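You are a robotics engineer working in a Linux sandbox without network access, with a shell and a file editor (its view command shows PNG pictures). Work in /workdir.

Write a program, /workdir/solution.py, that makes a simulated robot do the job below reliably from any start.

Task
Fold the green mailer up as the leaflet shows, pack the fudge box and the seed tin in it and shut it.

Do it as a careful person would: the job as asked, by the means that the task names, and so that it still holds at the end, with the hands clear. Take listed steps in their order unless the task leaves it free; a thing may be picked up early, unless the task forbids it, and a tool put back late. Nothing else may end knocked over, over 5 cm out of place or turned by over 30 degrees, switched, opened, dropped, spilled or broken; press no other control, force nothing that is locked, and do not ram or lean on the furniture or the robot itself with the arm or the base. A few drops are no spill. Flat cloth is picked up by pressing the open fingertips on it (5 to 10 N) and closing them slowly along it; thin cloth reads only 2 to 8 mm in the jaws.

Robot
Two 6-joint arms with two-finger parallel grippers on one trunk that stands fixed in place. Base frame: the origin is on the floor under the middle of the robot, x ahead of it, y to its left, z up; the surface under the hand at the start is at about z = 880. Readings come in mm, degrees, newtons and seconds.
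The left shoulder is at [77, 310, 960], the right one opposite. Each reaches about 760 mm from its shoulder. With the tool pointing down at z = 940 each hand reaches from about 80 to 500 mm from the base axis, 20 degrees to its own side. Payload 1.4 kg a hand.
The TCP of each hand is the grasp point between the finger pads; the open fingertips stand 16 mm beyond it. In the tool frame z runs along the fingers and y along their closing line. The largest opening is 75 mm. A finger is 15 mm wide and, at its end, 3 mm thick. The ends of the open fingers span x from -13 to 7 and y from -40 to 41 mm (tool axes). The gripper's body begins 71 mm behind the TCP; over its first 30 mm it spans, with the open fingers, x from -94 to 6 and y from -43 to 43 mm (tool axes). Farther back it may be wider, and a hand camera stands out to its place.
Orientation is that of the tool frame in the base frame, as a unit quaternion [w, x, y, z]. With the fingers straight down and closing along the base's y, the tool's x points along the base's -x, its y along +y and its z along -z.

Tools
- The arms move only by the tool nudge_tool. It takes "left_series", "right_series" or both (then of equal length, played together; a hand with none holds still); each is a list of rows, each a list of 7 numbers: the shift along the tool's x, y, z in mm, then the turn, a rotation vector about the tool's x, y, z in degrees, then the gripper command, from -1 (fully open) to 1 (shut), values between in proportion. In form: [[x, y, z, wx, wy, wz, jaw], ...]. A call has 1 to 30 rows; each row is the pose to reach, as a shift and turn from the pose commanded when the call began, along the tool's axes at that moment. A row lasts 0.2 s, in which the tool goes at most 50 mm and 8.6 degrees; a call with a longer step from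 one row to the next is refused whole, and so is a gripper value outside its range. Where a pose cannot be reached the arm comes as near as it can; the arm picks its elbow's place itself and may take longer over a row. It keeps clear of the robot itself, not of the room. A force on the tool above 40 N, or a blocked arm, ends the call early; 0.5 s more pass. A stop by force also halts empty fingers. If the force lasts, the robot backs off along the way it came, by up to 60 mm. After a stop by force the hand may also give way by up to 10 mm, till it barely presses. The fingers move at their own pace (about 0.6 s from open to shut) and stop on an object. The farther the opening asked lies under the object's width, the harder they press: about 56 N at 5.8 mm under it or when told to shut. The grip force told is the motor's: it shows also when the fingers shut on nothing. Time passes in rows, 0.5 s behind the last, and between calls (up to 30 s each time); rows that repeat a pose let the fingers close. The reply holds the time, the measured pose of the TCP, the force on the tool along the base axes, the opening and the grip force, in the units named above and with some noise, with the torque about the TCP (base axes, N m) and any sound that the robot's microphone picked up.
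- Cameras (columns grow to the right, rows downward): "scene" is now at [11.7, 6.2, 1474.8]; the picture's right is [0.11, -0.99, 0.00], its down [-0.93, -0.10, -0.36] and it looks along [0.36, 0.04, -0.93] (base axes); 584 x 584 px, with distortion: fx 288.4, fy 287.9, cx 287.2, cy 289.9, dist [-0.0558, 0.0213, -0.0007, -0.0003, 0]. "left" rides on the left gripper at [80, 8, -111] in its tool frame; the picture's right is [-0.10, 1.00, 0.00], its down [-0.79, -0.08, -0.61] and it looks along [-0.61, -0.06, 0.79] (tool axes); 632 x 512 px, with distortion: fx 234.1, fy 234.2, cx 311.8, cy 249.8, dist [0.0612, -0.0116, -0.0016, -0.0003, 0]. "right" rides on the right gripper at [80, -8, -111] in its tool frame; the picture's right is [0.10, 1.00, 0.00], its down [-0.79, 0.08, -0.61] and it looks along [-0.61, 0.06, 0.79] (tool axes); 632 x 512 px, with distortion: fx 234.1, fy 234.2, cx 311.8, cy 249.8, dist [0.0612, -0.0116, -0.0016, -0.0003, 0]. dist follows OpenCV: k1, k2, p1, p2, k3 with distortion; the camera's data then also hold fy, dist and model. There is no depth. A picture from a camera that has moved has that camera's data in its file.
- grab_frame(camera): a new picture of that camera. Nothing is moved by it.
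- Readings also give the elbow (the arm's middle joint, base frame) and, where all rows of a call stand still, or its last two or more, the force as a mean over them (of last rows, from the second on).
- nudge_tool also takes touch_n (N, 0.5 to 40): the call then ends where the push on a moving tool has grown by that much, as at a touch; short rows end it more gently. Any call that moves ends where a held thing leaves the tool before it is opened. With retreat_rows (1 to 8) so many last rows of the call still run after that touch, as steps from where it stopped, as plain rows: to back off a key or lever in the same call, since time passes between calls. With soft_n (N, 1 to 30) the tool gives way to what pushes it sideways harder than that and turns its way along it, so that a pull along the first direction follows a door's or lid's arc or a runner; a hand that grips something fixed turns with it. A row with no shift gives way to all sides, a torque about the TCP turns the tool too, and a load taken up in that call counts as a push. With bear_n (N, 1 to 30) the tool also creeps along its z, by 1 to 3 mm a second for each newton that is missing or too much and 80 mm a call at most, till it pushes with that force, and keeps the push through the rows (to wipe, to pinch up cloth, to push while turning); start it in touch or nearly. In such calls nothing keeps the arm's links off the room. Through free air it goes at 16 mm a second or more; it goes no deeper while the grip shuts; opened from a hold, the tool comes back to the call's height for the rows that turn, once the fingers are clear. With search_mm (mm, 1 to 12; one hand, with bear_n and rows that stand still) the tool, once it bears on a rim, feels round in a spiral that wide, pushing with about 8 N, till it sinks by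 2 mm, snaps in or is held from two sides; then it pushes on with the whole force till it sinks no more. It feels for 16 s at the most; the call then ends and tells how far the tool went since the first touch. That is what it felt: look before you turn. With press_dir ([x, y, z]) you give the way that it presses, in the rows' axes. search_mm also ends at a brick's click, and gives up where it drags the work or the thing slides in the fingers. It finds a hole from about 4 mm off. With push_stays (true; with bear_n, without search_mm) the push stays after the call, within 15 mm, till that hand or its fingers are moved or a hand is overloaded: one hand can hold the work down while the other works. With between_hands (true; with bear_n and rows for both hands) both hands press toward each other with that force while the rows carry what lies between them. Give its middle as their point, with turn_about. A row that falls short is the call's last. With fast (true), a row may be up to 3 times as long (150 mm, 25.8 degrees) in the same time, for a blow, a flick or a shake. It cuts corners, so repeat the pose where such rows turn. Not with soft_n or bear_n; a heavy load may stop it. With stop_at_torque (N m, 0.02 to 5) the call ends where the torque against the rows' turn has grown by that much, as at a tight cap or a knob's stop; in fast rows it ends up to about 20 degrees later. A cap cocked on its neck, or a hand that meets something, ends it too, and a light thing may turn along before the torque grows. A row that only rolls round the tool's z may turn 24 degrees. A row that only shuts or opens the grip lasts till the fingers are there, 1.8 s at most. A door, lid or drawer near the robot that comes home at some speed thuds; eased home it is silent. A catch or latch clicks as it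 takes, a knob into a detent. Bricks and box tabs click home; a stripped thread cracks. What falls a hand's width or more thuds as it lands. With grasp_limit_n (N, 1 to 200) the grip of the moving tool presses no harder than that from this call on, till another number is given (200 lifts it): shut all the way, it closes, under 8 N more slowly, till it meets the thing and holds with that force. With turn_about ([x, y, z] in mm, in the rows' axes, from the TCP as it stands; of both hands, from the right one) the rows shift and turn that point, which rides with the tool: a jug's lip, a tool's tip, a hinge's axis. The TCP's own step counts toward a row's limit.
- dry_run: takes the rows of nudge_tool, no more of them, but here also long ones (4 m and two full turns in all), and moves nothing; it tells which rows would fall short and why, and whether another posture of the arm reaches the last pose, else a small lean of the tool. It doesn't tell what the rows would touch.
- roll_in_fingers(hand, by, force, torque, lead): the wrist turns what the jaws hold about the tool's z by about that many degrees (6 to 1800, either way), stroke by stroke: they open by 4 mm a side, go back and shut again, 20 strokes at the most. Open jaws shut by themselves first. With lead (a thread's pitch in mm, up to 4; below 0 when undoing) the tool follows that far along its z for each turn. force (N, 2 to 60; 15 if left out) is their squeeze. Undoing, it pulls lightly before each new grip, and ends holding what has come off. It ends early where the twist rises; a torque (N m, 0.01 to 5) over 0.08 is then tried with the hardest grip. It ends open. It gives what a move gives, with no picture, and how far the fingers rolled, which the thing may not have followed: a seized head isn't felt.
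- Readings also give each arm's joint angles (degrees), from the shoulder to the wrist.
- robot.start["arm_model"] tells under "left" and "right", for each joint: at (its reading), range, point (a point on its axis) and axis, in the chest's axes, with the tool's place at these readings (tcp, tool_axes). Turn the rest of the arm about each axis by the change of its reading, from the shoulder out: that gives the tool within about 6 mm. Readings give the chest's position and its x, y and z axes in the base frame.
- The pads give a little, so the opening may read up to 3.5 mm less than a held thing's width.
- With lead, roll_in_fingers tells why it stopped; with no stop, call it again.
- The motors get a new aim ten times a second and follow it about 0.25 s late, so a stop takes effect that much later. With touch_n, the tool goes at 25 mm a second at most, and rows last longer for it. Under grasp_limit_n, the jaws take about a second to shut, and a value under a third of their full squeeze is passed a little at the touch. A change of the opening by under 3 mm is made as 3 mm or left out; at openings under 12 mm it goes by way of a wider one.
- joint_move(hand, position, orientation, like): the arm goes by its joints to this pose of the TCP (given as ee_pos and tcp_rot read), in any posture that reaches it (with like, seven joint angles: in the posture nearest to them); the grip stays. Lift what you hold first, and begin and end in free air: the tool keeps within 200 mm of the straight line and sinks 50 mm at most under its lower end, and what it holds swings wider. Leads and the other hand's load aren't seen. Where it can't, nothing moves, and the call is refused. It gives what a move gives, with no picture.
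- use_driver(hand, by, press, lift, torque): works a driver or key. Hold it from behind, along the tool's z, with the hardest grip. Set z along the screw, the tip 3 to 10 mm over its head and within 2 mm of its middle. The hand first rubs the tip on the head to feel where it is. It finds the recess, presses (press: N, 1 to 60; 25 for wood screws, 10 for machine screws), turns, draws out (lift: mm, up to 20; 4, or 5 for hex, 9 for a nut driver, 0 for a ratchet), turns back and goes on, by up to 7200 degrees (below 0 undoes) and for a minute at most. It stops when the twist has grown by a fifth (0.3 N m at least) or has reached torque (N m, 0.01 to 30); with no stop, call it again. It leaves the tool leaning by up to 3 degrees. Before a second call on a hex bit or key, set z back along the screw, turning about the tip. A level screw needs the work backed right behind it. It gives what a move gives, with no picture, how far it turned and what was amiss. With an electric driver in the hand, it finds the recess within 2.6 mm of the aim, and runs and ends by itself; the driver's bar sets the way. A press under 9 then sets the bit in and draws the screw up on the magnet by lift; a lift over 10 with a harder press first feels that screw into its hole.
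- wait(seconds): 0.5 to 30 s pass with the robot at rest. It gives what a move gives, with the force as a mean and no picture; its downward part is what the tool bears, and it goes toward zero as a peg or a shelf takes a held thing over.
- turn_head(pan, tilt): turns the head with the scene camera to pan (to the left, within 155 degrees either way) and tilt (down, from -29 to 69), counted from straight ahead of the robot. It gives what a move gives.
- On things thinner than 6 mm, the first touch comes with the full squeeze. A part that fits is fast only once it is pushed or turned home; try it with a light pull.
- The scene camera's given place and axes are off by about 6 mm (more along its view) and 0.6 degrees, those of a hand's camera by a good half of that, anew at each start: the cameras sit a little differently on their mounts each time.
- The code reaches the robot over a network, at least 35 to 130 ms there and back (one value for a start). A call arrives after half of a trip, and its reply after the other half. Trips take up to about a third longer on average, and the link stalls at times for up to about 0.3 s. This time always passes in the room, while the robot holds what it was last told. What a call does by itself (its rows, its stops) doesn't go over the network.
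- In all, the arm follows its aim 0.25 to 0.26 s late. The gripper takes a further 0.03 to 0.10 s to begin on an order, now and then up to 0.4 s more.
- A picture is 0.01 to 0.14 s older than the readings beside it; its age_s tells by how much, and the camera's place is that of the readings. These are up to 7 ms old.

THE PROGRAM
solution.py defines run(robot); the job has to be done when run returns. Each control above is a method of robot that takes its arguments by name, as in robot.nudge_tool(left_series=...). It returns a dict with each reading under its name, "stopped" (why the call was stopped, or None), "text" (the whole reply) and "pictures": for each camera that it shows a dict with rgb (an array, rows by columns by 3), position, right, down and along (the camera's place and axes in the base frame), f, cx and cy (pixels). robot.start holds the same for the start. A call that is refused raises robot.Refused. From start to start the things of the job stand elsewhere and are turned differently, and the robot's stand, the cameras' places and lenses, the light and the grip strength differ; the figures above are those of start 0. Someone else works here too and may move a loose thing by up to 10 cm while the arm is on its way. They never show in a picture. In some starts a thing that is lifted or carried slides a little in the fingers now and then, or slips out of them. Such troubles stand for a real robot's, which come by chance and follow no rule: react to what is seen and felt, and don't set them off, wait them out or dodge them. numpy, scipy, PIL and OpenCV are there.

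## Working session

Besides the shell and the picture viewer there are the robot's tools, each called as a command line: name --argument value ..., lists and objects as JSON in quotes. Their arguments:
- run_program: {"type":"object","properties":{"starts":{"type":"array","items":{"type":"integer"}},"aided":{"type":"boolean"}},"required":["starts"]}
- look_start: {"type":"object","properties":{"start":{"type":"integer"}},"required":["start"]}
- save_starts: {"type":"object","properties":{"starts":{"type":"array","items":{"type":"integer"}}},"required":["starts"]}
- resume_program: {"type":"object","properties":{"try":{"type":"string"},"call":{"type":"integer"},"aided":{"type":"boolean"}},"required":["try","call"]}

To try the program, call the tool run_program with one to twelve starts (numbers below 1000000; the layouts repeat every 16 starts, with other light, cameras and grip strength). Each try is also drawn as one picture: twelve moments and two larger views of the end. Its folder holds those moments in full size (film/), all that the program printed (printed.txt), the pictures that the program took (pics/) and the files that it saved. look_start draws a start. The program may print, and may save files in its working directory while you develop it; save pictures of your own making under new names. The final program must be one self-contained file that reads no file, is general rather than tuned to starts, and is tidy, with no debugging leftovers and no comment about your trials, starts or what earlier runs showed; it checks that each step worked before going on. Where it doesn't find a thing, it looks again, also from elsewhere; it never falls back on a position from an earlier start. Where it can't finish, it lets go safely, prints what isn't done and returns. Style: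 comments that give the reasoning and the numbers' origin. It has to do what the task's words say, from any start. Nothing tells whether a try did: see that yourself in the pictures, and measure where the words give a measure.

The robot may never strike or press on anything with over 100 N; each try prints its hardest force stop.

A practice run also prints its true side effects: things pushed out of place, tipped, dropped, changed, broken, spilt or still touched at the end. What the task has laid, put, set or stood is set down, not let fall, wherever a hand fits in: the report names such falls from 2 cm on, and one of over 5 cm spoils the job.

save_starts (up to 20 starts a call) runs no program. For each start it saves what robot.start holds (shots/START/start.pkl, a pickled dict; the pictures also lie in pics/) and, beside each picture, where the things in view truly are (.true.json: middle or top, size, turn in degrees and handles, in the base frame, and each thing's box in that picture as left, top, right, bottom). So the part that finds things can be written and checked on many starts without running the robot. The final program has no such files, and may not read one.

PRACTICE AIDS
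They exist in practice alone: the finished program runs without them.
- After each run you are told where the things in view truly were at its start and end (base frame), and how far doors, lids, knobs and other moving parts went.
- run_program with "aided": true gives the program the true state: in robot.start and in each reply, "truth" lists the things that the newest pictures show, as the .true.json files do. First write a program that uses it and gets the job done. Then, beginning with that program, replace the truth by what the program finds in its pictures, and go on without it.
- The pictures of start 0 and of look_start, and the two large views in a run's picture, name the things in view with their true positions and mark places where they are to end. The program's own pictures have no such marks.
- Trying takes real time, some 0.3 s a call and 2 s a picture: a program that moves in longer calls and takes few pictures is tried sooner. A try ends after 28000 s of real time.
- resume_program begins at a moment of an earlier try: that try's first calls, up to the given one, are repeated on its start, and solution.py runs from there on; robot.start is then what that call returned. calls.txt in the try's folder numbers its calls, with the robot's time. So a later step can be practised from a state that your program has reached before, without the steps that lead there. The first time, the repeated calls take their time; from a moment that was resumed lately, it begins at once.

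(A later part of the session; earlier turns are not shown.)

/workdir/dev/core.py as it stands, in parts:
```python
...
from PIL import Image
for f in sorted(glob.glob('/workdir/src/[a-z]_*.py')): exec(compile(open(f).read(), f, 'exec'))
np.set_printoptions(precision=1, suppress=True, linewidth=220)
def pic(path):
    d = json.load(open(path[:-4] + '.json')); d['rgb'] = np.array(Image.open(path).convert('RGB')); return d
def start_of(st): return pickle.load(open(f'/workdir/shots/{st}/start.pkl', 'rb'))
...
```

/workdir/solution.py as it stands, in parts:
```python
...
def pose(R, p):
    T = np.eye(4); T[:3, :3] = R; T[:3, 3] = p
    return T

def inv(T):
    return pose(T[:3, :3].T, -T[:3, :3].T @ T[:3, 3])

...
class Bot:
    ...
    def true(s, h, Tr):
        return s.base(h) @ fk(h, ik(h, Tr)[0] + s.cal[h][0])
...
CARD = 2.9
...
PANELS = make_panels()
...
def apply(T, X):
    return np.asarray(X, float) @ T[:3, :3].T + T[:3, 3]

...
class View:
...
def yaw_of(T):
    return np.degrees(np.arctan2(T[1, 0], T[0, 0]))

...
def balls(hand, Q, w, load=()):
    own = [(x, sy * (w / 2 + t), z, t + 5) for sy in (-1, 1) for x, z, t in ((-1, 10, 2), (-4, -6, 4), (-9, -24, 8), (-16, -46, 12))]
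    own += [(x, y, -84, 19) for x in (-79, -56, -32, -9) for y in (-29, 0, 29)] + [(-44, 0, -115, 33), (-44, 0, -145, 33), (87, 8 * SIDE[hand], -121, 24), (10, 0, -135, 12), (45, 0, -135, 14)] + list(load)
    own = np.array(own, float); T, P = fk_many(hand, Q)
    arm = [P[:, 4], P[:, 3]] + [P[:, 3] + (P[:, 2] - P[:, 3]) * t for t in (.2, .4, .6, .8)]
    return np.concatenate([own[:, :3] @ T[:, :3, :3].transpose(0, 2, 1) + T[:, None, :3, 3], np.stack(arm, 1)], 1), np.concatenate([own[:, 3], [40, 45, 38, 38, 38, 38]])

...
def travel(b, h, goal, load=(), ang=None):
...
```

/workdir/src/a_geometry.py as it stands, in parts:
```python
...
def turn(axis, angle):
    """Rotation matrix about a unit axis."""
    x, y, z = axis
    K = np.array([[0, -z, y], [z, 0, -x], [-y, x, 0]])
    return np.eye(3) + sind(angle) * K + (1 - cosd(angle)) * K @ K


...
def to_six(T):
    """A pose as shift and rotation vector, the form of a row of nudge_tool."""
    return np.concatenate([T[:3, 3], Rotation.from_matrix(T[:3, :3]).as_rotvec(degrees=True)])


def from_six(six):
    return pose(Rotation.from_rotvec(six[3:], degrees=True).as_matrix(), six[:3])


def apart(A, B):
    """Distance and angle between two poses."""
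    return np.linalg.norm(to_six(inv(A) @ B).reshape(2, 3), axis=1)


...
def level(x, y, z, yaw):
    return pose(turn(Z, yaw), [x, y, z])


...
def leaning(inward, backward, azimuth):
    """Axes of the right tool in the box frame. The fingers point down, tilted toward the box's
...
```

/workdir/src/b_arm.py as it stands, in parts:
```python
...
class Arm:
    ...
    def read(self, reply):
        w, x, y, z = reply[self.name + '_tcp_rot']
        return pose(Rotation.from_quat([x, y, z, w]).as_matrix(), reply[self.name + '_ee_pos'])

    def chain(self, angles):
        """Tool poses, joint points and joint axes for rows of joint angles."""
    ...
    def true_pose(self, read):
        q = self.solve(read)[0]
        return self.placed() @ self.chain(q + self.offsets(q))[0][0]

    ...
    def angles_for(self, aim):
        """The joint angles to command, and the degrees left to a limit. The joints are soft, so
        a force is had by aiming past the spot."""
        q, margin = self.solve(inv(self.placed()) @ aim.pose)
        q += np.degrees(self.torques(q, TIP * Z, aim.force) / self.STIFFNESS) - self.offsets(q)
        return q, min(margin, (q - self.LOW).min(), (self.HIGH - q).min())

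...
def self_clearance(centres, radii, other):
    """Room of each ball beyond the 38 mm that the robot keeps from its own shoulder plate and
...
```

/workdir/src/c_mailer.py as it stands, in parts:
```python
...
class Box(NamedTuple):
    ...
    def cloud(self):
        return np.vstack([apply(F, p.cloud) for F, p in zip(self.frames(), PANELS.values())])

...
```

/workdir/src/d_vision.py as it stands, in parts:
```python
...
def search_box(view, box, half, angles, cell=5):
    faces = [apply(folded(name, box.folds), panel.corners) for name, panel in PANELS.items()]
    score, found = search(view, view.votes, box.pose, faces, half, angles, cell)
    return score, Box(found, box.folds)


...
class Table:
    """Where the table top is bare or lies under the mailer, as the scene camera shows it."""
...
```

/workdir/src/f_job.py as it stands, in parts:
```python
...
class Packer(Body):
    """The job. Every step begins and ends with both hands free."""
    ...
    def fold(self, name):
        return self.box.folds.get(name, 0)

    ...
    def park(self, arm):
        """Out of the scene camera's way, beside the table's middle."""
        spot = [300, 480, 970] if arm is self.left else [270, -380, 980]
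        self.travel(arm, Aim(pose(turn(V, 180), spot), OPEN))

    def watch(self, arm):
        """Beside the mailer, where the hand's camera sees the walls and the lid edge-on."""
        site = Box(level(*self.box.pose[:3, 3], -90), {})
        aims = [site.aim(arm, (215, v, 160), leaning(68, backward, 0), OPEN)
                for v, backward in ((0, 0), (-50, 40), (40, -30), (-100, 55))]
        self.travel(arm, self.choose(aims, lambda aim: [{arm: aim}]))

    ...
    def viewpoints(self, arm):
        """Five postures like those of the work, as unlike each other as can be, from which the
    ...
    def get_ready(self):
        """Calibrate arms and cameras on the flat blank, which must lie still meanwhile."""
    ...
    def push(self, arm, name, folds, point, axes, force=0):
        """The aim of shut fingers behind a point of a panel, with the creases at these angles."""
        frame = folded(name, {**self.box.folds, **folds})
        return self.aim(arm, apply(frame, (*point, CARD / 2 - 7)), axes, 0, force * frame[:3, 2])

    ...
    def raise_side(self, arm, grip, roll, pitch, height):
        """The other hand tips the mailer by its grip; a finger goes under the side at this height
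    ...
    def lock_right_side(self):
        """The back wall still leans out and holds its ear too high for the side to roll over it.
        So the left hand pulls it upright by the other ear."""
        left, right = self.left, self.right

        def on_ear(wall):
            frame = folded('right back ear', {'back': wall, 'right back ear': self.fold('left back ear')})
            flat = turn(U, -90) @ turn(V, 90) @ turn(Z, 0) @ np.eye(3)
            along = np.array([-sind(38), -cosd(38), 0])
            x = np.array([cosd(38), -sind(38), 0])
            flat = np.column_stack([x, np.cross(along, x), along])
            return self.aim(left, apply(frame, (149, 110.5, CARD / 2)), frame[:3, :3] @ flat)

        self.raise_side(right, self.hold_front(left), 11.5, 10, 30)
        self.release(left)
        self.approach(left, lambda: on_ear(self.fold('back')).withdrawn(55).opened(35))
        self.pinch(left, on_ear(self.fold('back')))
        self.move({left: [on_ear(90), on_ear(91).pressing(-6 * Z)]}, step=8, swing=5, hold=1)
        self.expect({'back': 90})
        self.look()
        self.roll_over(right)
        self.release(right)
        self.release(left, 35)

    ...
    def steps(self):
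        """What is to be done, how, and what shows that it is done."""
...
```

```bash
cd /workdir && python3 - <<'E'
s = open('src/f_job.py').read()
a = s.index("            flat = turn(U, -90) @ turn(V, 90)"); b = s.index("        self.raise_side(right, self.hold_front")
s = s[:a] + '''            return self.aim(left, apply(frame, (149, 110.5, CARD / 2)),
                            frame[:3, :3] @ turn(Z, -38) @ turn(U, 90))

''' + s[b:]
open('src/f_job.py', 'w').write(s)
E
mkdir -p dev/old && cd dev && mv e[0-9]*.py p[0-9]*.py t[0-9]*.py c[0-9].py mk.py old/ 
cat > wrap.py <<'E'

# ======================================================================== development wrapper
import builtins, pickle, sys, time, zlib, base64, traceback
np.set_printoptions(precision=1, suppress=True, linewidth=250)
NAMES = {'front wall': 'front', 'back wall': 'back', 'lid': 'lid', 'tuck flap': 'flap'}
for _w in ('left', 'right'):
    NAMES.update({f'{_w} {k}': f'{_w} {k}' for k in ('front ear', 'back ear', 'outer wall', 'wall top', 'inner wall')}); NAMES[f'{_w} lid wing'] = f'{_w} wing'
SHORT = {n: ''.join(w[0] for w in n.split()).upper() if ' ' in n else n[:2].upper() for n in PANELS}
def log(*a):
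    with open('log.txt', 'a') as f: builtins.print(*a, file=f)
def print(*a): log('!!', *a); builtins.print(*a)
def ints(v): return '[' + ' '.join(str(int(round(x))) for x in v) + ']'

class Spy:
    def __init__(s, robot):
        s.robot, s.start, s.Refused, s.n, s.p = robot, robot.start, robot.Refused, 0, None
        s.ang, s.shown, s.things, s.t, s.pending = {}, {}, {}, robot.start['t'], None; s.note(robot.start)
    def note(s, r):
        s.t = r.get('t', s.t); s.fresh = set()
        for t in r.get('truth', []):
            s.things[t['name']] = t
            if 'now' in t and t['name'][13:] in NAMES: s.ang[NAMES[t['name'][13:]]] = t['now']; s.fresh.add(NAMES[t['name'][13:]])
    def flush(s):
        if not s.pending: return
        (n, where, r, hands), s.pending = s.pending, None; p = s.p; Mi = inv(p.box.pose); out = f'[{n} {r["t"]:.0f}] {where}'
        for arm in p.arms:
            if arm.name in hands:
                at = apply(Mi @ arm.true_pose(arm.read(r)), TIP * Z)
                out += f" {arm.name[0]}{ints(at)} d{ints(apply(Mi @ arm.aim.pose, TIP * Z) - at)} F{ints(Mi[:3, :3] @ r[arm.name + '_force'])} w{r[arm.name + '_width']:.1f}"
        m = s.things.get('green mailer')
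        if m: out += f" M{ints(m['centre'])}{m['yaw']:.0f}" + (f"/{m['tilt']}" if m.get('tilt') else '')
        for k, a in s.ang.items():
            if abs(a - s.shown.get(k, 0)) > 1.5: out += f' {SHORT[k]}={a:.0f}'; s.shown[k] = a
        log(out)
        extra = [l for l in r['text'].split('\n') if not l.startswith(('t:', 'left_', 'right_', 'chest', 'head', 'truth')) and 'joints allow' not in l]
        if extra: log('   >>', ' | '.join(extra)[:330])
    def __getattr__(s, name):
        def call(**k):
            s.flush(); f = sys._getframe(1); chain = []
            while f and f.f_code.co_name != 'run':
                if f.f_code.co_name not in ('play', 'move', 'step', '<lambda>', 'call'): chain.append(f'{f.f_code.co_name}:{f.f_lineno}' if not chain else f.f_code.co_name)
                f = f.f_back
            try: r = getattr(s.robot, name)(**k)
            except s.Refused as e: log('   REFUSED', name, chain, e); raise
            finally: s.n += 1
            s.note(r)
            if name != 'grab_frame': s.pending = (s.n, '<'.join(chain[:2]), r, [h for h in ('left', 'right') if h + '_series' in k or k.get('hand') == h])
            return r
        return call

class Dev(Packer):
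    def picture(s, camera):
        v = super().picture(camera); v.tag = (s.robot.n, camera); return v
    def view(s, arm=None):
        v = super().view(arm); s.taken.append((v.tag, v.pose.copy())); return v
    def look(s):
        s.taken = []; before, seen = s.box, s.seen; t0 = time.time(); super().look(); r = s.robot; m = r.things.get('green mailer')
        where = sys._getframe(1).f_code.co_name; out = f'   look {r.n} {where} moved{to_six(inv(before.pose) @ s.box.pose)[[0, 1, 5]]}'
        if m: out += f" err{to_six(inv(level(*m['centre'][:2], 740, m['yaw'])) @ s.box.pose)[[0, 1, 5]]}"
        for k in PANELS:
            if before.folds.get(k, 0) != seen.get(k, 0) or (m and abs(s.fold(k) - r.ang.get(k, 0)) > 5): out += f' {SHORT[k]}={s.fold(k):.0f}/{r.ang.get(k, 0):.0f}'
        log(out + f' {time.time() - t0:.0f}s')
        s.looks.append(dict(n=r.n, where=where, views=s.taken, pose=before.pose, folds=before.folds, seen=seen, truth=dict(r.ang), M=m, out=tuple(s.box), things={k: r.things.get(k) for k in GOODS}))
        pickle.dump(s.looks, open('looks.pkl', 'wb'))
    def save(s, k):
        d = dict(k=k, n=s.robot.n, arms=[dict(errors=a.errors, command=a.command, mount=a.mount, aim=tuple(a.aim), adrift=a.adrift) for a in s.arms], box=tuple(s.box), ang=dict(s.robot.ang),
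                 rest={n: v for n, v in s.__dict__.items() if n not in ('robot', 'reply', 'left', 'right', 'arms', 'box', 'table', 'looks', 'states', 'taken')}, table=(s.table.centre, np.clip(s.table.map, 0, 60).astype(np.uint8)), t=s.robot.t)
        s.states[k] = d; pickle.dump(s.states, open('state.pkl', 'wb'))
    def load(s, d):
        for a, e in zip(s.arms, d['arms']): a.__dict__.update(e); a.aim = Aim(*e['aim'])
        s.box = Box(*d['box']); s.__dict__.update(d['rest']); s.table = Table.__new__(Table); s.table.centre, s.table.map = d['table'][0], d['table'][1].astype(np.float32)
        s.robot.n = d['n']; s.robot.ang = {**d['ang'], **s.robot.ang}; s.robot.shown = dict(s.robot.ang)

def run(robot):
    spy = Spy(robot); first = 0
    if STATES:
        states = pickle.loads(zlib.decompress(base64.b64decode(STATES)))
        d = min(states, key=lambda d: np.abs(d['arms'][0]['command'][:3, 3] - robot.start['left_ee_pos']).sum() + abs(d['t'] - robot.start['t']) * 10)
        spy.start = dict(robot.start, pictures={h: dict(right=U, down=V, along=Z, position=Z) for h in ('left', 'right')})
    p = spy.p = Dev(spy); p.looks, p.states, p.taken = [], {}, []
    try:
        if STATES: p.load(d); first = d['k']
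        else:
            p.get_ready(); spy.flush(); m = spy.things.get('green mailer')
            log('CAL', [a.errors for a in p.arms], to_six(p.scene_error), m and to_six(inv(level(*m['centre'][:2], 740, m['yaw'])) @ p.box.pose))
        for k, step in enumerate(p.steps()):
            if first <= k <= LAST:
                spy.flush(); log(f'== {k} {step[0]} from call {spy.n} t={spy.t:.0f}'); p.save(k); p.step(*step)
        spy.flush(); log(f'== {LAST + 1} end from call {spy.n} t={spy.t:.0f}'); p.save(LAST + 1)
    except Exception as e:
        spy.flush(); log('FAILED', traceback.format_exc().splitlines()[-1], [f'{f.name}:{f.lineno}' for f in traceback.extract_tb(e.__traceback__)][1:])
E
cat > mk.py <<'E'
"""mk.py final | mk.py LAST [try:step ...]"""
import sys, glob, pickle, zlib, base64
src = ''.join(open(f).read() + '\n' for f in sorted(glob.glob('/workdir/src/[a-z]_*.py')))
import re
src = re.sub(r'\n{4,}', '\n\n\n', src).rstrip() + '\n'
if sys.argv[1] != 'final':
    states = []
    for a in sys.argv[2:]:
        t, k = a.split(':'); d = pickle.load(open(f'/workdir/runs/{t}/state.pkl', 'rb'))[int(k)]; states.append(d); print(t, 'call', d['n'])
    blob = base64.b64encode(zlib.compress(pickle.dumps(states))).decode() if states else ''
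    src += open('/workdir/dev/wrap.py').read() + f'\nLAST = {int(sys.argv[1])}\nSTATES = {blob!r}\n'
compile(src, 's', 'exec'); open('/workdir/solution.py', 'w').write(src)
E
cat > fake.py <<'E'
"""Reach check: the job on a perfect kinematic robot.  fake.py [-v] starts..."""
exec(open('core.py').read())
import sys, traceback
from multiprocessing import Pool
LOUD = '-v' in sys.argv
def things(st):
    tr = json.load(open(glob.glob(f'/workdir/shots/{st}/pics/*scene.true.json')[0])); tr = tr if isinstance(tr, list) else tr['things']; return {t['name']: t for t in tr}
class Robot:
    class Refused(Exception): pass
    def __init__(s, st): s.start = start_of(st); s.t = 0
    def nudge_tool(s, fast=False, grasp_limit_n=None, **k):
        for name, rows in k.items():
            P = [np.eye(4)] + [from_six(np.array(r[:6])) for r in rows]
            worst = np.max([apart(A, B) for A, B in zip(P, P[1:])], 0) / (3 if fast else 1)
            if (worst > [50, 8.6]).any() or max(abs(r[6]) for r in rows) > 1: OUT.append(f'   ROW TOO LONG {caller()} {worst} {max(abs(r[6]) for r in rows)}')
        s.t += len(rows) * .2 + .6
        return dict(s.start, stopped=None, text='', left_width=5, right_width=5)
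    def joint_move(s, **k): return dict(s.start)
def caller():
    f = sys._getframe(1); chain = []
    while f and f.f_code.co_name != 'one':
        if f.f_code.co_name not in ('play', 'move', 'step', '<lambda>', 'nudge_tool'): chain.append(f'{f.f_code.co_name}:{f.f_lineno}')
        f = f.f_back
    return '<'.join(chain[:2])
class Fake(Packer):
    def look(s): s.seen = s.box.folds
    def view(s, arm=None): return None
    def width(s, arm): return 50 if arm.aim.gap == 0 and 'pack' in caller() else max(arm.aim.gap, 2)
    def find(s, name): return s.goods[name]
    def play(s, rows, **o):
        n = max(map(len, rows.values())); res = []
        for k in range(n):
            st = {a: rows[a][min(k, len(rows[a]) - 1)] if a in rows else a.aim for a in s.arms}; B = {}; r = {}
            for a, aim in st.items(): q, m = a.angles_for(aim); (c,), rad = a.balls(q, aim.gap); B[a] = (c, rad); r[a.name[0] + 'joint'] = m; r[a.name[0] + 'table'] = (c[:, 2] - rad)[8:].min() - 740
            for a in rows: r[a.name[0] + 'plate'] = self_clearance(*B[a], (np.zeros((1, 3)), 0)).min()
            r['arms'] = (np.linalg.norm(B[s.left][0][:, None] - B[s.right][0], axis=2) - B[s.left][1][:, None] - B[s.right][1]).min() - 38
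            res.append({k: v for k, v in r.items() if k == 'arms' or k[0] in [a.name[0] for a in rows]})
        low = {k: round(min(r[k] for r in res)) for k in res[0]}; low = {k: v for k, v in low.items() if v < LIMIT}
        if low: OUT.append(f'   {caller()} {low}')
        return super().play(rows, **o)
    def free_site(s, *a, **k):
        site = super().free_site(*a, **k); OUT.append(f'   site {site[:2, 3]} {yaw_of(site):.0f}'); return site
LIMIT = 8 if LOUD else 2
def one(st):
    global OUT, find_good
    OUT = [f'#### {st}']; T = things(st); p = Fake(Robot(st)); m = T['green mailer']; t0 = time.time()
    p.goods = {n: level(*T[n]['centre'], T[n]['yaw']) for n in GOODS}; find_good = lambda v, n, near, half: p.goods[n]
    blank = Box(level(*m['centre'][:2], 740, m['yaw']), {})
    fs = sorted(glob.glob(f'/workdir/runs/047_start{st}/pics/*scene.png')); v = View(pic(fs[1]) if fs else start_of(st)['pictures']['scene'])
    v.pose = blank.pose @ inv(search_box(v, blank, 40, np.arange(-4, 5), 3)[1].pose) @ v.pose
    p.table = Table(v, blank)
    if st in (14, 15): p.table.map[:] = 50
    try:
        for a in p.arms: p.park(a)
        p.box = blank
        if '-c' in sys.argv:
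            for a in p.arms:
                for aim in p.viewpoints(a): p.travel(a, aim)
                p.park(a)
        for what, action, done in p.steps():
            action()
            for a in p.arms: p.watch(a)
            if LOUD: OUT.append(f'  {what} t={p.robot.t:.0f}')
    except Exception as e: OUT.append(f'   FAILED {e!r} {[f"{f.name}:{f.lineno}" for f in traceback.extract_tb(e.__traceback__)][1:]}')
    OUT[0] += f' t={p.robot.t:.0f} cpu={time.time() - t0:.0f}'
    return '\n'.join(OUT)
if __name__ == '__main__':
    with Pool(os.cpu_count()) as pool:
        for o in pool.imap(one, [int(a) for a in sys.argv[1:] if a[0] != '-']): print(o)
E
nproc; export OMP_NUM_THREADS=1 OPENBLAS_NUM_THREADS=1; timeout 550 python3 fake.py -v -c 0
```

```text
2
#### 0 t=71 cpu=5
   travel:165<park:44 {'ljoint': 7}
  raise the front wall t=63
   site [355. 130.] -90
   FAILED Trouble('the left hand cannot reach') ['raise_back:247', 'approach:35', 'travel:157', 'command_for:129']
```

```bash
cd /workdir/dev; cat > opt.py <<'E'
exec(open('core.py').read())
class R0: start = start_of(0)
P = Packer(R0); L, R = P.arms
def parts(arm, aim):
    q, m = arm.angles_for(aim); (c,), r = arm.balls(q, aim.gap)
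    return m, self_clearance(c, r, (np.zeros((1, 3)), 0)).min(), (c[:, 2] - r)[8:].min() - 740, c, r, q
def to_box(arm, aim, box, first=8):
    c, r = parts(arm, aim)[3:5]
    return (cKDTree(box.cloud()).query(c[first:])[0] - r[first:]).min()
E
cat > o1.py <<'E'
exec(open('opt.py').read())
sites = [level(x, y, 740, a) for x, y, a in ((355,130,-90), (335,180,-90), (335,200,-95), (355,175,-85))]
res = []
for lu, lv, az in product((45, 52, 60), (0, 15, 30, 45), range(-180, 180, 15)):
    ax = leaning(lu, lv, az); w = []
    for S in sites:
        b = Box(S, {})
        for tip in ((185, 213, 45), (178, 213, 6), (128, 213, 6)): w.append(parts(L, b.aim(L, tip, ax))[:3])
    w = np.min(w, 0); res.append((w.min(), lu, lv, az, w))
for r in sorted(res, key=lambda r: -r[0])[:25]: print(*r[1:])
print(parts(L, Box(sites[0], {}).aim(L, (185, 213, 45), turn(V, 52) @ leaning(0, 12, -90)))[5])
print('arc')
for o in [(55, 15, -45), (52, 15, -30), (52, 15, -15), (52, 30, -30), (52, 15, 0), (52, 0, -30), (52, 25, -15)]:
    out = []
    for ang in (0, 20, 60, 90, 125):
        w = []
        for S in sites:
            P.box = Box(S, {'front': 85, 'back': ang, 'lid': ang / 10, 'left wing': min(ang, 40)}); aim = P.push(L, 'lid', {}, (128 - 28 * min(ang / 40, 1), 210), leaning(*o), 1.5)
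            w.append([*parts(L, aim)[:3], to_box(L, aim, P.box)])
        out.append(np.min(w, 0).round().astype(int))
    print(o, *out)
E
python3 o1.py
```

```text
45 45 -60 [ 36.3 164.5  23.1]
45 45 -45 [ 36.  160.6  20.3]
45 45 -75 [ 36.6 168.1  19.5]
52 45 -75 [ 30.7 162.5  18.2]
45 30 -105 [ 15.8 176.4  20.5]
52 45 -60 [ 30.4 158.7  15.4]
45 45 -180 [ 14.5 153.9  14.6]
45 30 -120 [ 21.9 179.4  11.2]
45 30 -90 [ 11.1 172.4  33.2]
45 30 -165 [ 20.9 183.1   8.7]
45 30 -75 [  8.  168.2  32.3]
45 30 -45 [  7.2 161.1  14.9]
45 30 -60 [  6.7 164.3  29.6]
45 30 -135 [ 28.9 181.5   5.9]
52 45 -45 [ 29.9 155.    5.9]
45 45 -90 [ 36.9 170.3   5.9]
45 15 -165 [  5.5 180.2  13.4]
60 45 -75 [  5.5 153.9   8.1]
45 30 -180 [  5.5 182.5  16.5]
45 30 -150 [ 35.8 182.8   5.1]
45 45 -30 [ 35.8 156.9   4.4]
60 45 -60 [  3.4 149.6   4.9]
45 30 -30 [  9.5 158.8   2.7]
52 45 -90 [ 30.9 166.2   2.5]
45 45 -165 [ 29.7 160.4   2.1]
[-17.6  88.6  13.6  81.5  37.2 -13.4]
arc
(55, 15, -45) [-24 152 -23  45] [-12 163  28  34] [  8 190 107  32] [ 13 129 125  41] [22 42 92 56]
(52, 15, -30) [-15 154 -25  51] [ -3 163  27  37] [ 14 194 105  30] [ 17 151 123  37] [26 64 91 55]
(52, 15, -15) [-11 151 -29  52] [  2 166  23  38] [ 15 192 101  29] [ 18 155 119  34] [26 66 87 54]
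(52, 30, -30) [ 16 160 -22  54] [ 28 175  29  38] [ 33 179 108  23] [ 34 120 126  30] [34 35 94 47]
(52, 15, 0) [ -5 150 -29  56] [  8 169  23  38] [ 17 192 102  26] [ 19 151 120  32] [27 63 88 53]
(52, 0, -30) [-41 150 -23  40] [-29 160  25  24] [ -7 188 103  34] [  4 174 121  44] [16 86 89 63]
(52, 25, -15) [  9 158 -30  54] [ 21 173  22  39] [ 30 194 100  25] [ 29 145 118  30] [34 57 86 49]
```

```bash
cd /workdir; ls -la src dev; wc -l src/*; cat src/a_geometry.py src/b_arm.py
```

```text
dev:
total 58768
drwxr-xr-x 3 agent agent     4096 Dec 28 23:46 .
drwxr-xr-x 9 agent agent     4096 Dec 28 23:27 ..
-rw-r--r-- 1 agent agent  4792376 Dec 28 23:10 c1.pkl
-rw-r--r-- 1 agent agent   285883 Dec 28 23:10 c2.pkl
-rw-r--r-- 1 agent agent   263729 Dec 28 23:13 c5.pkl
-rw-r--r-- 1 agent agent     1813 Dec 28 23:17 c6.pkl
-rw-r--r-- 1 agent agent     4629 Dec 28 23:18 c7.pkl
-rw-r--r-- 1 agent agent     1062 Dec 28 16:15 camlib.py
-rw-r--r-- 1 agent agent     1010 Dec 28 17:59 clear.py
-rw-r--r-- 1 agent agent     1205 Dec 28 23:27 core.py
-rw-r--r-- 1 agent agent     4118 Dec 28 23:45 fake.py
-rw-r--r-- 1 agent agent     1578 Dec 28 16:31 fing.py
-rw-r--r-- 1 agent agent 42965697 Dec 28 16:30 fit0.pkl
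-rw-r--r-- 1 agent agent     3976 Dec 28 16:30 fit0.py
-rw-r--r-- 1 agent agent     2275 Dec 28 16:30 fit1.py
-rw-r--r-- 1 agent agent 11656935 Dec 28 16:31 fviews.pkl
-rw-r--r-- 1 agent agent      655 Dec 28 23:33 g1.py
-rw-r--r-- 1 agent agent      934 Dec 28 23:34 g2.py
-rw-r--r-- 1 agent agent     1178 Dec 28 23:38 g3.py
-rw-r--r-- 1 agent agent      974 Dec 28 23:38 g4.py
-rw-r--r-- 1 agent agent     3186 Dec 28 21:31 geo.py
-rw-r--r-- 1 agent agent     7658 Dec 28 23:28 k1.pkl
-rw-r--r-- 1 agent agent     1512 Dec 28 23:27 k1.py
-rw-r--r-- 1 agent agent     1832 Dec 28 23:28 k2.py
-rw-r--r-- 1 agent agent     2600 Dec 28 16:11 kin.py
-rw-r--r-- 1 agent agent     2505 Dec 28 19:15 lab.py
-rwxr-xr-x 1 agent agent      246 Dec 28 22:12 lg
-rw-r--r-- 1 agent agent      717 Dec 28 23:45 mk.py
-rw-r--r-- 1 agent agent      539 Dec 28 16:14 mont.py
-rw-r--r-- 1 agent agent     6085 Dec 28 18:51 mot.py
-rw-r--r-- 1 agent agent     1163 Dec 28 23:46 o1.py
-rw-r--r-- 1 agent agent     5279 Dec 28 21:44 off.py
drwxr-xr-x 2 agent agent     4096 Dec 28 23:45 old
-rw-r--r-- 1 agent agent      418 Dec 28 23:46 opt.py
-rw-r--r-- 1 agent agent     4948 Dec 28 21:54 plan.py
-rw-r--r-- 1 agent agent     2982 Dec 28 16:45 plan_views.py
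-rw-r--r-- 1 agent agent     1870 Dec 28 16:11 probe1.py
-rw-r--r-- 1 agent agent     2395 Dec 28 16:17 probe2.py
-rw-r--r-- 1 agent agent     2858 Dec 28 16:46 setup.py
-rw-r--r-- 1 agent agent     6085 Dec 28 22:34 steps.py
-rw-r--r-- 1 agent agent      776 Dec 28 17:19 stiff.py
-rw-r--r-- 1 agent agent     1408 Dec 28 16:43 tips.py
-rw-r--r-- 1 agent agent      797 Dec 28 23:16 top.py
-rw-r--r-- 1 agent agent    10059 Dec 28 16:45 vis.py
-rw-r--r-- 1 agent agent     6279 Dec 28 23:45 wrap.py

src:
total 88
drwxr-xr-x 2 agent agent  4096 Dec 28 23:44 .
drwxr-xr-x 9 agent agent  4096 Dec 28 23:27 ..
-rw-r--r-- 1 agent agent  3367 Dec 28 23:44 a_geometry.py
-rw-r--r-- 1 agent agent  7951 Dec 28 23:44 b_arm.py
-rw-r--r-- 1 agent agent  4630 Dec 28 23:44 c_mailer.py
-rw-r--r-- 1 agent agent 14575 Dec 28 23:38 d_vision.py
-rw-r--r-- 1 agent agent  9866 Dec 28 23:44 e_motion.py
-rw-r--r-- 1 agent agent 30740 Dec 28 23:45 f_job.py
  112 src/a_geometry.py
  155 src/b_arm.py
  100 src/c_mailer.py
  282 src/d_vision.py
  181 src/e_motion.py
  590 src/f_job.py
 1420 total
"""Fold the green roll-end mailer, pack the fudge box and the seed tin in it, and shut it.

The order is the leaflet's: front and back wall up, the four ears in, each side rolled over its
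ears until the tabs click, the goods in, wings and tuck flap in, lid down.

The flat blank, whose shape is known, first serves to calibrate the arms and cameras. From then
on its outline is fitted in the pictures before every step (where does it lie?) and after it (did
the fold take?). Creases keep only about 55 % of a bend, so most are folded well past their goal.

Units are mm, degrees and N. A pose is a 4 x 4 matrix. The box frame has its origin on the table
under the middle of the base, u to the right, v toward the lid and z up.
"""
import re
from itertools import product
from typing import NamedTuple

import cv2
import numpy as np
from scipy.ndimage import gaussian_filter, map_coordinates
from scipy.optimize import least_squares
from scipy.spatial import cKDTree
from scipy.spatial.transform import Rotation


class Trouble(Exception):
    """A step cannot be done, or did not work although it was repeated."""


# ---------------------------------------------------------------------------------- geometry

U, V, Z = np.eye(3)


def sind(angle):
    return np.sin(np.radians(angle))


def cosd(angle):
    return np.cos(np.radians(angle))


def pose(rotation, position):
    T = np.eye(4)
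    T[:3, :3], T[:3, 3] = rotation, position
    return T


def shift(vector):
    return pose(np.eye(3), vector)


def turn(axis, angle):
    """Rotation matrix about a unit axis."""
    x, y, z = axis
    K = np.array([[0, -z, y], [z, 0, -x], [-y, x, 0]])
    return np.eye(3) + sind(angle) * K + (1 - cosd(angle)) * K @ K


def about(point, axis, angle):
    """The motion that turns about the line through a point."""
    R = turn(axis, angle)
    return pose(R, point - R @ point)


def inv(T):
    return pose(T[:3, :3].T, -T[:3, :3].T @ T[:3, 3])


def apply(T, points):
    return np.asarray(points, float) @ T[:3, :3].T + T[:3, 3]


def to_six(T):
    """A pose as shift and rotation vector, the form of a row of nudge_tool."""
    return np.concatenate([T[:3, 3], Rotation.from_matrix(T[:3, :3]).as_rotvec(degrees=True)])


def from_six(six):
    return pose(Rotation.from_rotvec(six[3:], degrees=True).as_matrix(), six[:3])


def apart(A, B):
    """Distance and angle between two poses."""
    return np.linalg.norm(to_six(inv(A) @ B).reshape(2, 3), axis=1)


def between(A, B, share):
    return A @ from_six(share * to_six(inv(A) @ B))


def level(x, y, z, yaw):
    return pose(turn(Z, yaw), [x, y, z])


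def yaw_of(T):
    return np.degrees(np.arctan2(T[1, 0], T[0, 0]))


def leaning(inward, backward, azimuth):
    """Axes of the right tool in the box frame. The fingers point down, tilted toward the box's
    middle and toward the lid. The camera rides inward (azimuth 0), in front (-90) or outward."""
    across = np.cross(-Z, [-sind(inward) / cosd(inward), sind(backward) / cosd(backward), -1])
    slope = np.linalg.norm(across)
    tilt = turn(across / (slope + 1e-12), np.degrees(np.arctan(slope)))
    return tilt @ turn(Z, -azimuth) @ turn(V, 180)


def to_block(points, low, high):
    """Distance of points from a block that is square to the axes."""
    return np.linalg.norm(np.maximum(np.maximum(low - points, points - high), 0), axis=-1)


# -------------------------------------------------------------------------------------- arms

TIP = 16  # the fingertips stand this far beyond the TCP
OPEN = 75


class Aim(NamedTuple):
    """Where a hand is truly to be, its opening and the force that it is to exert."""
    pose: np.ndarray
    gap: float
    force: np.ndarray = np.zeros(3)

    def moved(self, motion):
        return self._replace(pose=motion @ self.pose)

    def withdrawn(self, back, up=0):
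        """Drawn back along the fingers and lifted, pressing on nothing."""
        return Aim(shift(up * Z) @ self.pose @ shift(-back * Z), self.gap)

    def opened(self, gap):
        return self._replace(gap=gap)

    def pressing(self, force):
        return self._replace(force=np.asarray(force, float))


class Arm:
    """Kinematics of one arm, and the difference between where it is read and where it is."""

    # Joints of the left arm at the angles HOME, and their ranges, from the robot's arm model.
    HOME = np.array([0, 0, 90, 0, 90, 0])
    POINTS = np.array([[60, 300, 919.1], [80, 300, 960], [80, 300, 1224],
                       [325, 300, 1284], [399, 300, 1284], [434.3, 300, 1284]])
    AXES = np.array([[0, 0, -1], [0, 1, 0], [0, 1, 0], [0, 1, 0], [0, 0, 1], [-1, 0, 0]])
    LOW = np.array([-148, -88, 2, -88, 2, -118])
    HIGH = np.array([173, 118, 175, 88, 178, 118])
    # N m per radian, from how far the hand stays behind its command under a known push.
    STIFFNESS = np.array([330, 330, 190, 20, 13, 10])
    # Sag that the motors do not see, in degrees per metre of the hand's lever. This and the tilt
    # of the mount in placed() belong to the arm's build and were measured with its camera.
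    SAG = np.array([0, 1.14, 0.65, 4.5, 6.46, 0])
    # Usual size of what calibrate() finds: offsets of the six joints, a shift of the whole arm,
    # and the shift and turn of the camera on its mount.
    SPREAD = np.array([.6, .4, .5, 2.5, 1.3, 1.9, 2.5, 1.5, 1, 2, 2, 3.2, .25, .25, .2])

    def __init__(self, name, start):
        self.name = name
        self.side = 1 if name == 'left' else -1
        self.errors = np.zeros(15)
        self.command = self.read(start)
        self.mount = inv(self.command) @ camera_pose(start['pictures'][name])
        self.aim = Aim(self.true_pose(self.command), OPEN)
        self.adrift = True  # command is a reading, which is some mm off what the robot holds

    def read(self, reply):
        w, x, y, z = reply[self.name + '_tcp_rot']
        return pose(Rotation.from_quat([x, y, z, w]).as_matrix(), reply[self.name + '_ee_pos'])

    def chain(self, angles):
        """Tool poses, joint points and joint axes for rows of joint angles."""
        angles = np.atleast_2d(angles) - self.HOME
        T = np.tile(np.eye(4), (len(angles), 1, 1))
        points, axes = [], []
        for point, axis, q in zip(self.POINTS * [1, self.side, 1],
                                  self.AXES * [self.side, 1, self.side], angles.T):
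            points.append(T[:, :3, :3] @ point + T[:, :3, 3])
            axes.append(T[:, :3, :3] @ axis)
            joint = np.tile(np.eye(4), (len(angles), 1, 1))
            joint[:, :3, :3] = Rotation.from_rotvec(np.outer(q, axis), degrees=True).as_matrix()
            joint[:, :3, 3] = point - joint[:, :3, :3] @ point
            T = T @ joint
        tool = pose(turn(V, 90), [565.3, 300 * self.side, 1240])
        return T @ tool, np.stack(points, 1), np.stack(axes, 1)

    def solve(self, T):
        """Joint angles for a tool pose, and the degrees left to the nearest limit (< 0: none)."""
        x, z = T[:3, 0], T[:3, 2]
        wrist = T[:3, 3] - 44 * x - 166.3 * z - [60, 300 * self.side, 960]
        heading = np.arctan2(wrist[1], wrist[0])
        ahead = np.array([np.cos(heading), np.sin(heading), 0])
        across = np.array([-ahead[1], ahead[0], 0])
        # Joints 2 to 4 are parallel: a two-link arm in the upright plane through the wrist.
        pitch = np.arctan2(-z[2], z @ ahead)
        out = np.hypot(wrist[0], wrist[1]) - 20 - 74 * np.cos(pitch)
        up = wrist[2] + 74 * np.sin(pitch)
        upper, fore, reach = 264, np.hypot(245, 60), np.hypot(out, up)
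        bend = np.arccos(np.clip((reach**2 - upper**2 - fore**2) / (2 * upper * fore), -1, 1))
        q2 = np.arctan2(out, up) - np.arctan2(fore * np.sin(bend), upper + fore * np.cos(bend))
        q3 = bend + np.arctan2(60, 245)
        q4 = (pitch - q2 - q3 + 1.5 * np.pi) % (2 * np.pi) - np.pi
        q5 = np.pi / 2 + self.side * np.arcsin(np.clip(z @ across, -1, 1))
        x0 = -ahead * np.sin(pitch) - Z * np.cos(pitch)
        roll = np.arctan2(-T[:3, 1] @ x0, x @ x0)
        q = np.degrees([-self.side * heading, q2, q3, q4, q5, -self.side * roll])
        return q, min((q - self.LOW).min(), (self.HIGH - q).min(), (upper + fore - reach) / 1.5)

    def torques(self, q, point, force):
        """Joint torques (N m) of a force at a point that is given in the tool frame."""
        (T,), (points,), (axes,) = self.chain(q)
        return np.cross(axes, apply(T, point) - points) @ force / 1000

    def offsets(self, q):
        return self.errors[:6] + self.SAG * self.torques(q, [-44, 0, -110], -Z)

    def placed(self):
        """Where the arm as a whole truly stands. The joint offsets are made up for at one
        posture, hand down in front of the shoulder, so the tool is read rightly there."""
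        posture = np.array([0, 20, 80, 80, 90, 0])
        read, true = self.chain([posture, posture + self.errors[:6]])[0][:, :3, 3]
        return shift(self.errors[6:9] + [-0.5, 0, 2.8] + read - true) @ about(read, V, -1.13)

    def true_pose(self, read):
        q = self.solve(read)[0]
        return self.placed() @ self.chain(q + self.offsets(q))[0][0]

    def true_camera(self, read_camera):
        return self.true_pose(read_camera @ inv(self.mount)) @ self.mount @ from_six(self.errors[9:])

    def angles_for(self, aim):
        """The joint angles to command, and the degrees left to a limit. The joints are soft, so
        a force is had by aiming past the spot."""
        q, margin = self.solve(inv(self.placed()) @ aim.pose)
        q += np.degrees(self.torques(q, TIP * Z, aim.force) / self.STIFFNESS) - self.offsets(q)
        return q, min(margin, (q - self.LOW).min(), (self.HIGH - q).min())

    def command_for(self, aim):
        q, margin = self.angles_for(aim)
        if margin < -1:
            raise Trouble(f'the {self.name} hand cannot reach')
        return self.chain(q)[0][0]

    def balls(self, angles, gap, load=()):
        """Centres (for each row of angles) and radii of balls that cover hand and forearm."""
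        fingers = [(x, side * (gap / 2 + half), z, half + 5) for side in (-1, 1)
                   for x, z, half in ((-1, 10, 2), (-4, -6, 4), (-9, -24, 8), (-16, -46, 12))]
        rack = [(x, y, -84, 19) for x in (-79, -56, -32, -9) for y in (-29, 0, 29)]
        rest = [(-44, 0, -115, 33), (-44, 0, -145, 33), (10, 0, -135, 12), (45, 0, -135, 14),
                (87, 8 * self.side, -121, 24)]
        hand = np.array(fingers + rack + rest + list(load), float)
        T, joints, _ = self.chain(angles)
        on_hand = hand[:, :3] @ T[:, :3, :3].transpose(0, 2, 1) + T[:, None, :3, 3]
        on_arm = [joints[:, 4]] + [joints[:, 3] + t * (joints[:, 2] - joints[:, 3])
                                   for t in (0, .2, .4, .6, .8)]
        return (np.concatenate([on_hand, np.stack(on_arm, 1)], 1),
                np.concatenate([hand[:, 3], [40, 45, 38, 38, 38, 38]]))


def self_clearance(centres, radii, other):
    """Room of each ball beyond the 38 mm that the robot keeps from its own shoulder plate and
    from the balls of its other arm."""
    to_plate = to_block(centres, np.array([-81, -420, 873]), np.array([145, 420, 893]))
    to_other = np.linalg.norm(centres[..., None, :] - other[0], axis=-1) - other[1]
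    return np.minimum(to_plate, to_other.min(-1)) - radii - 38
```

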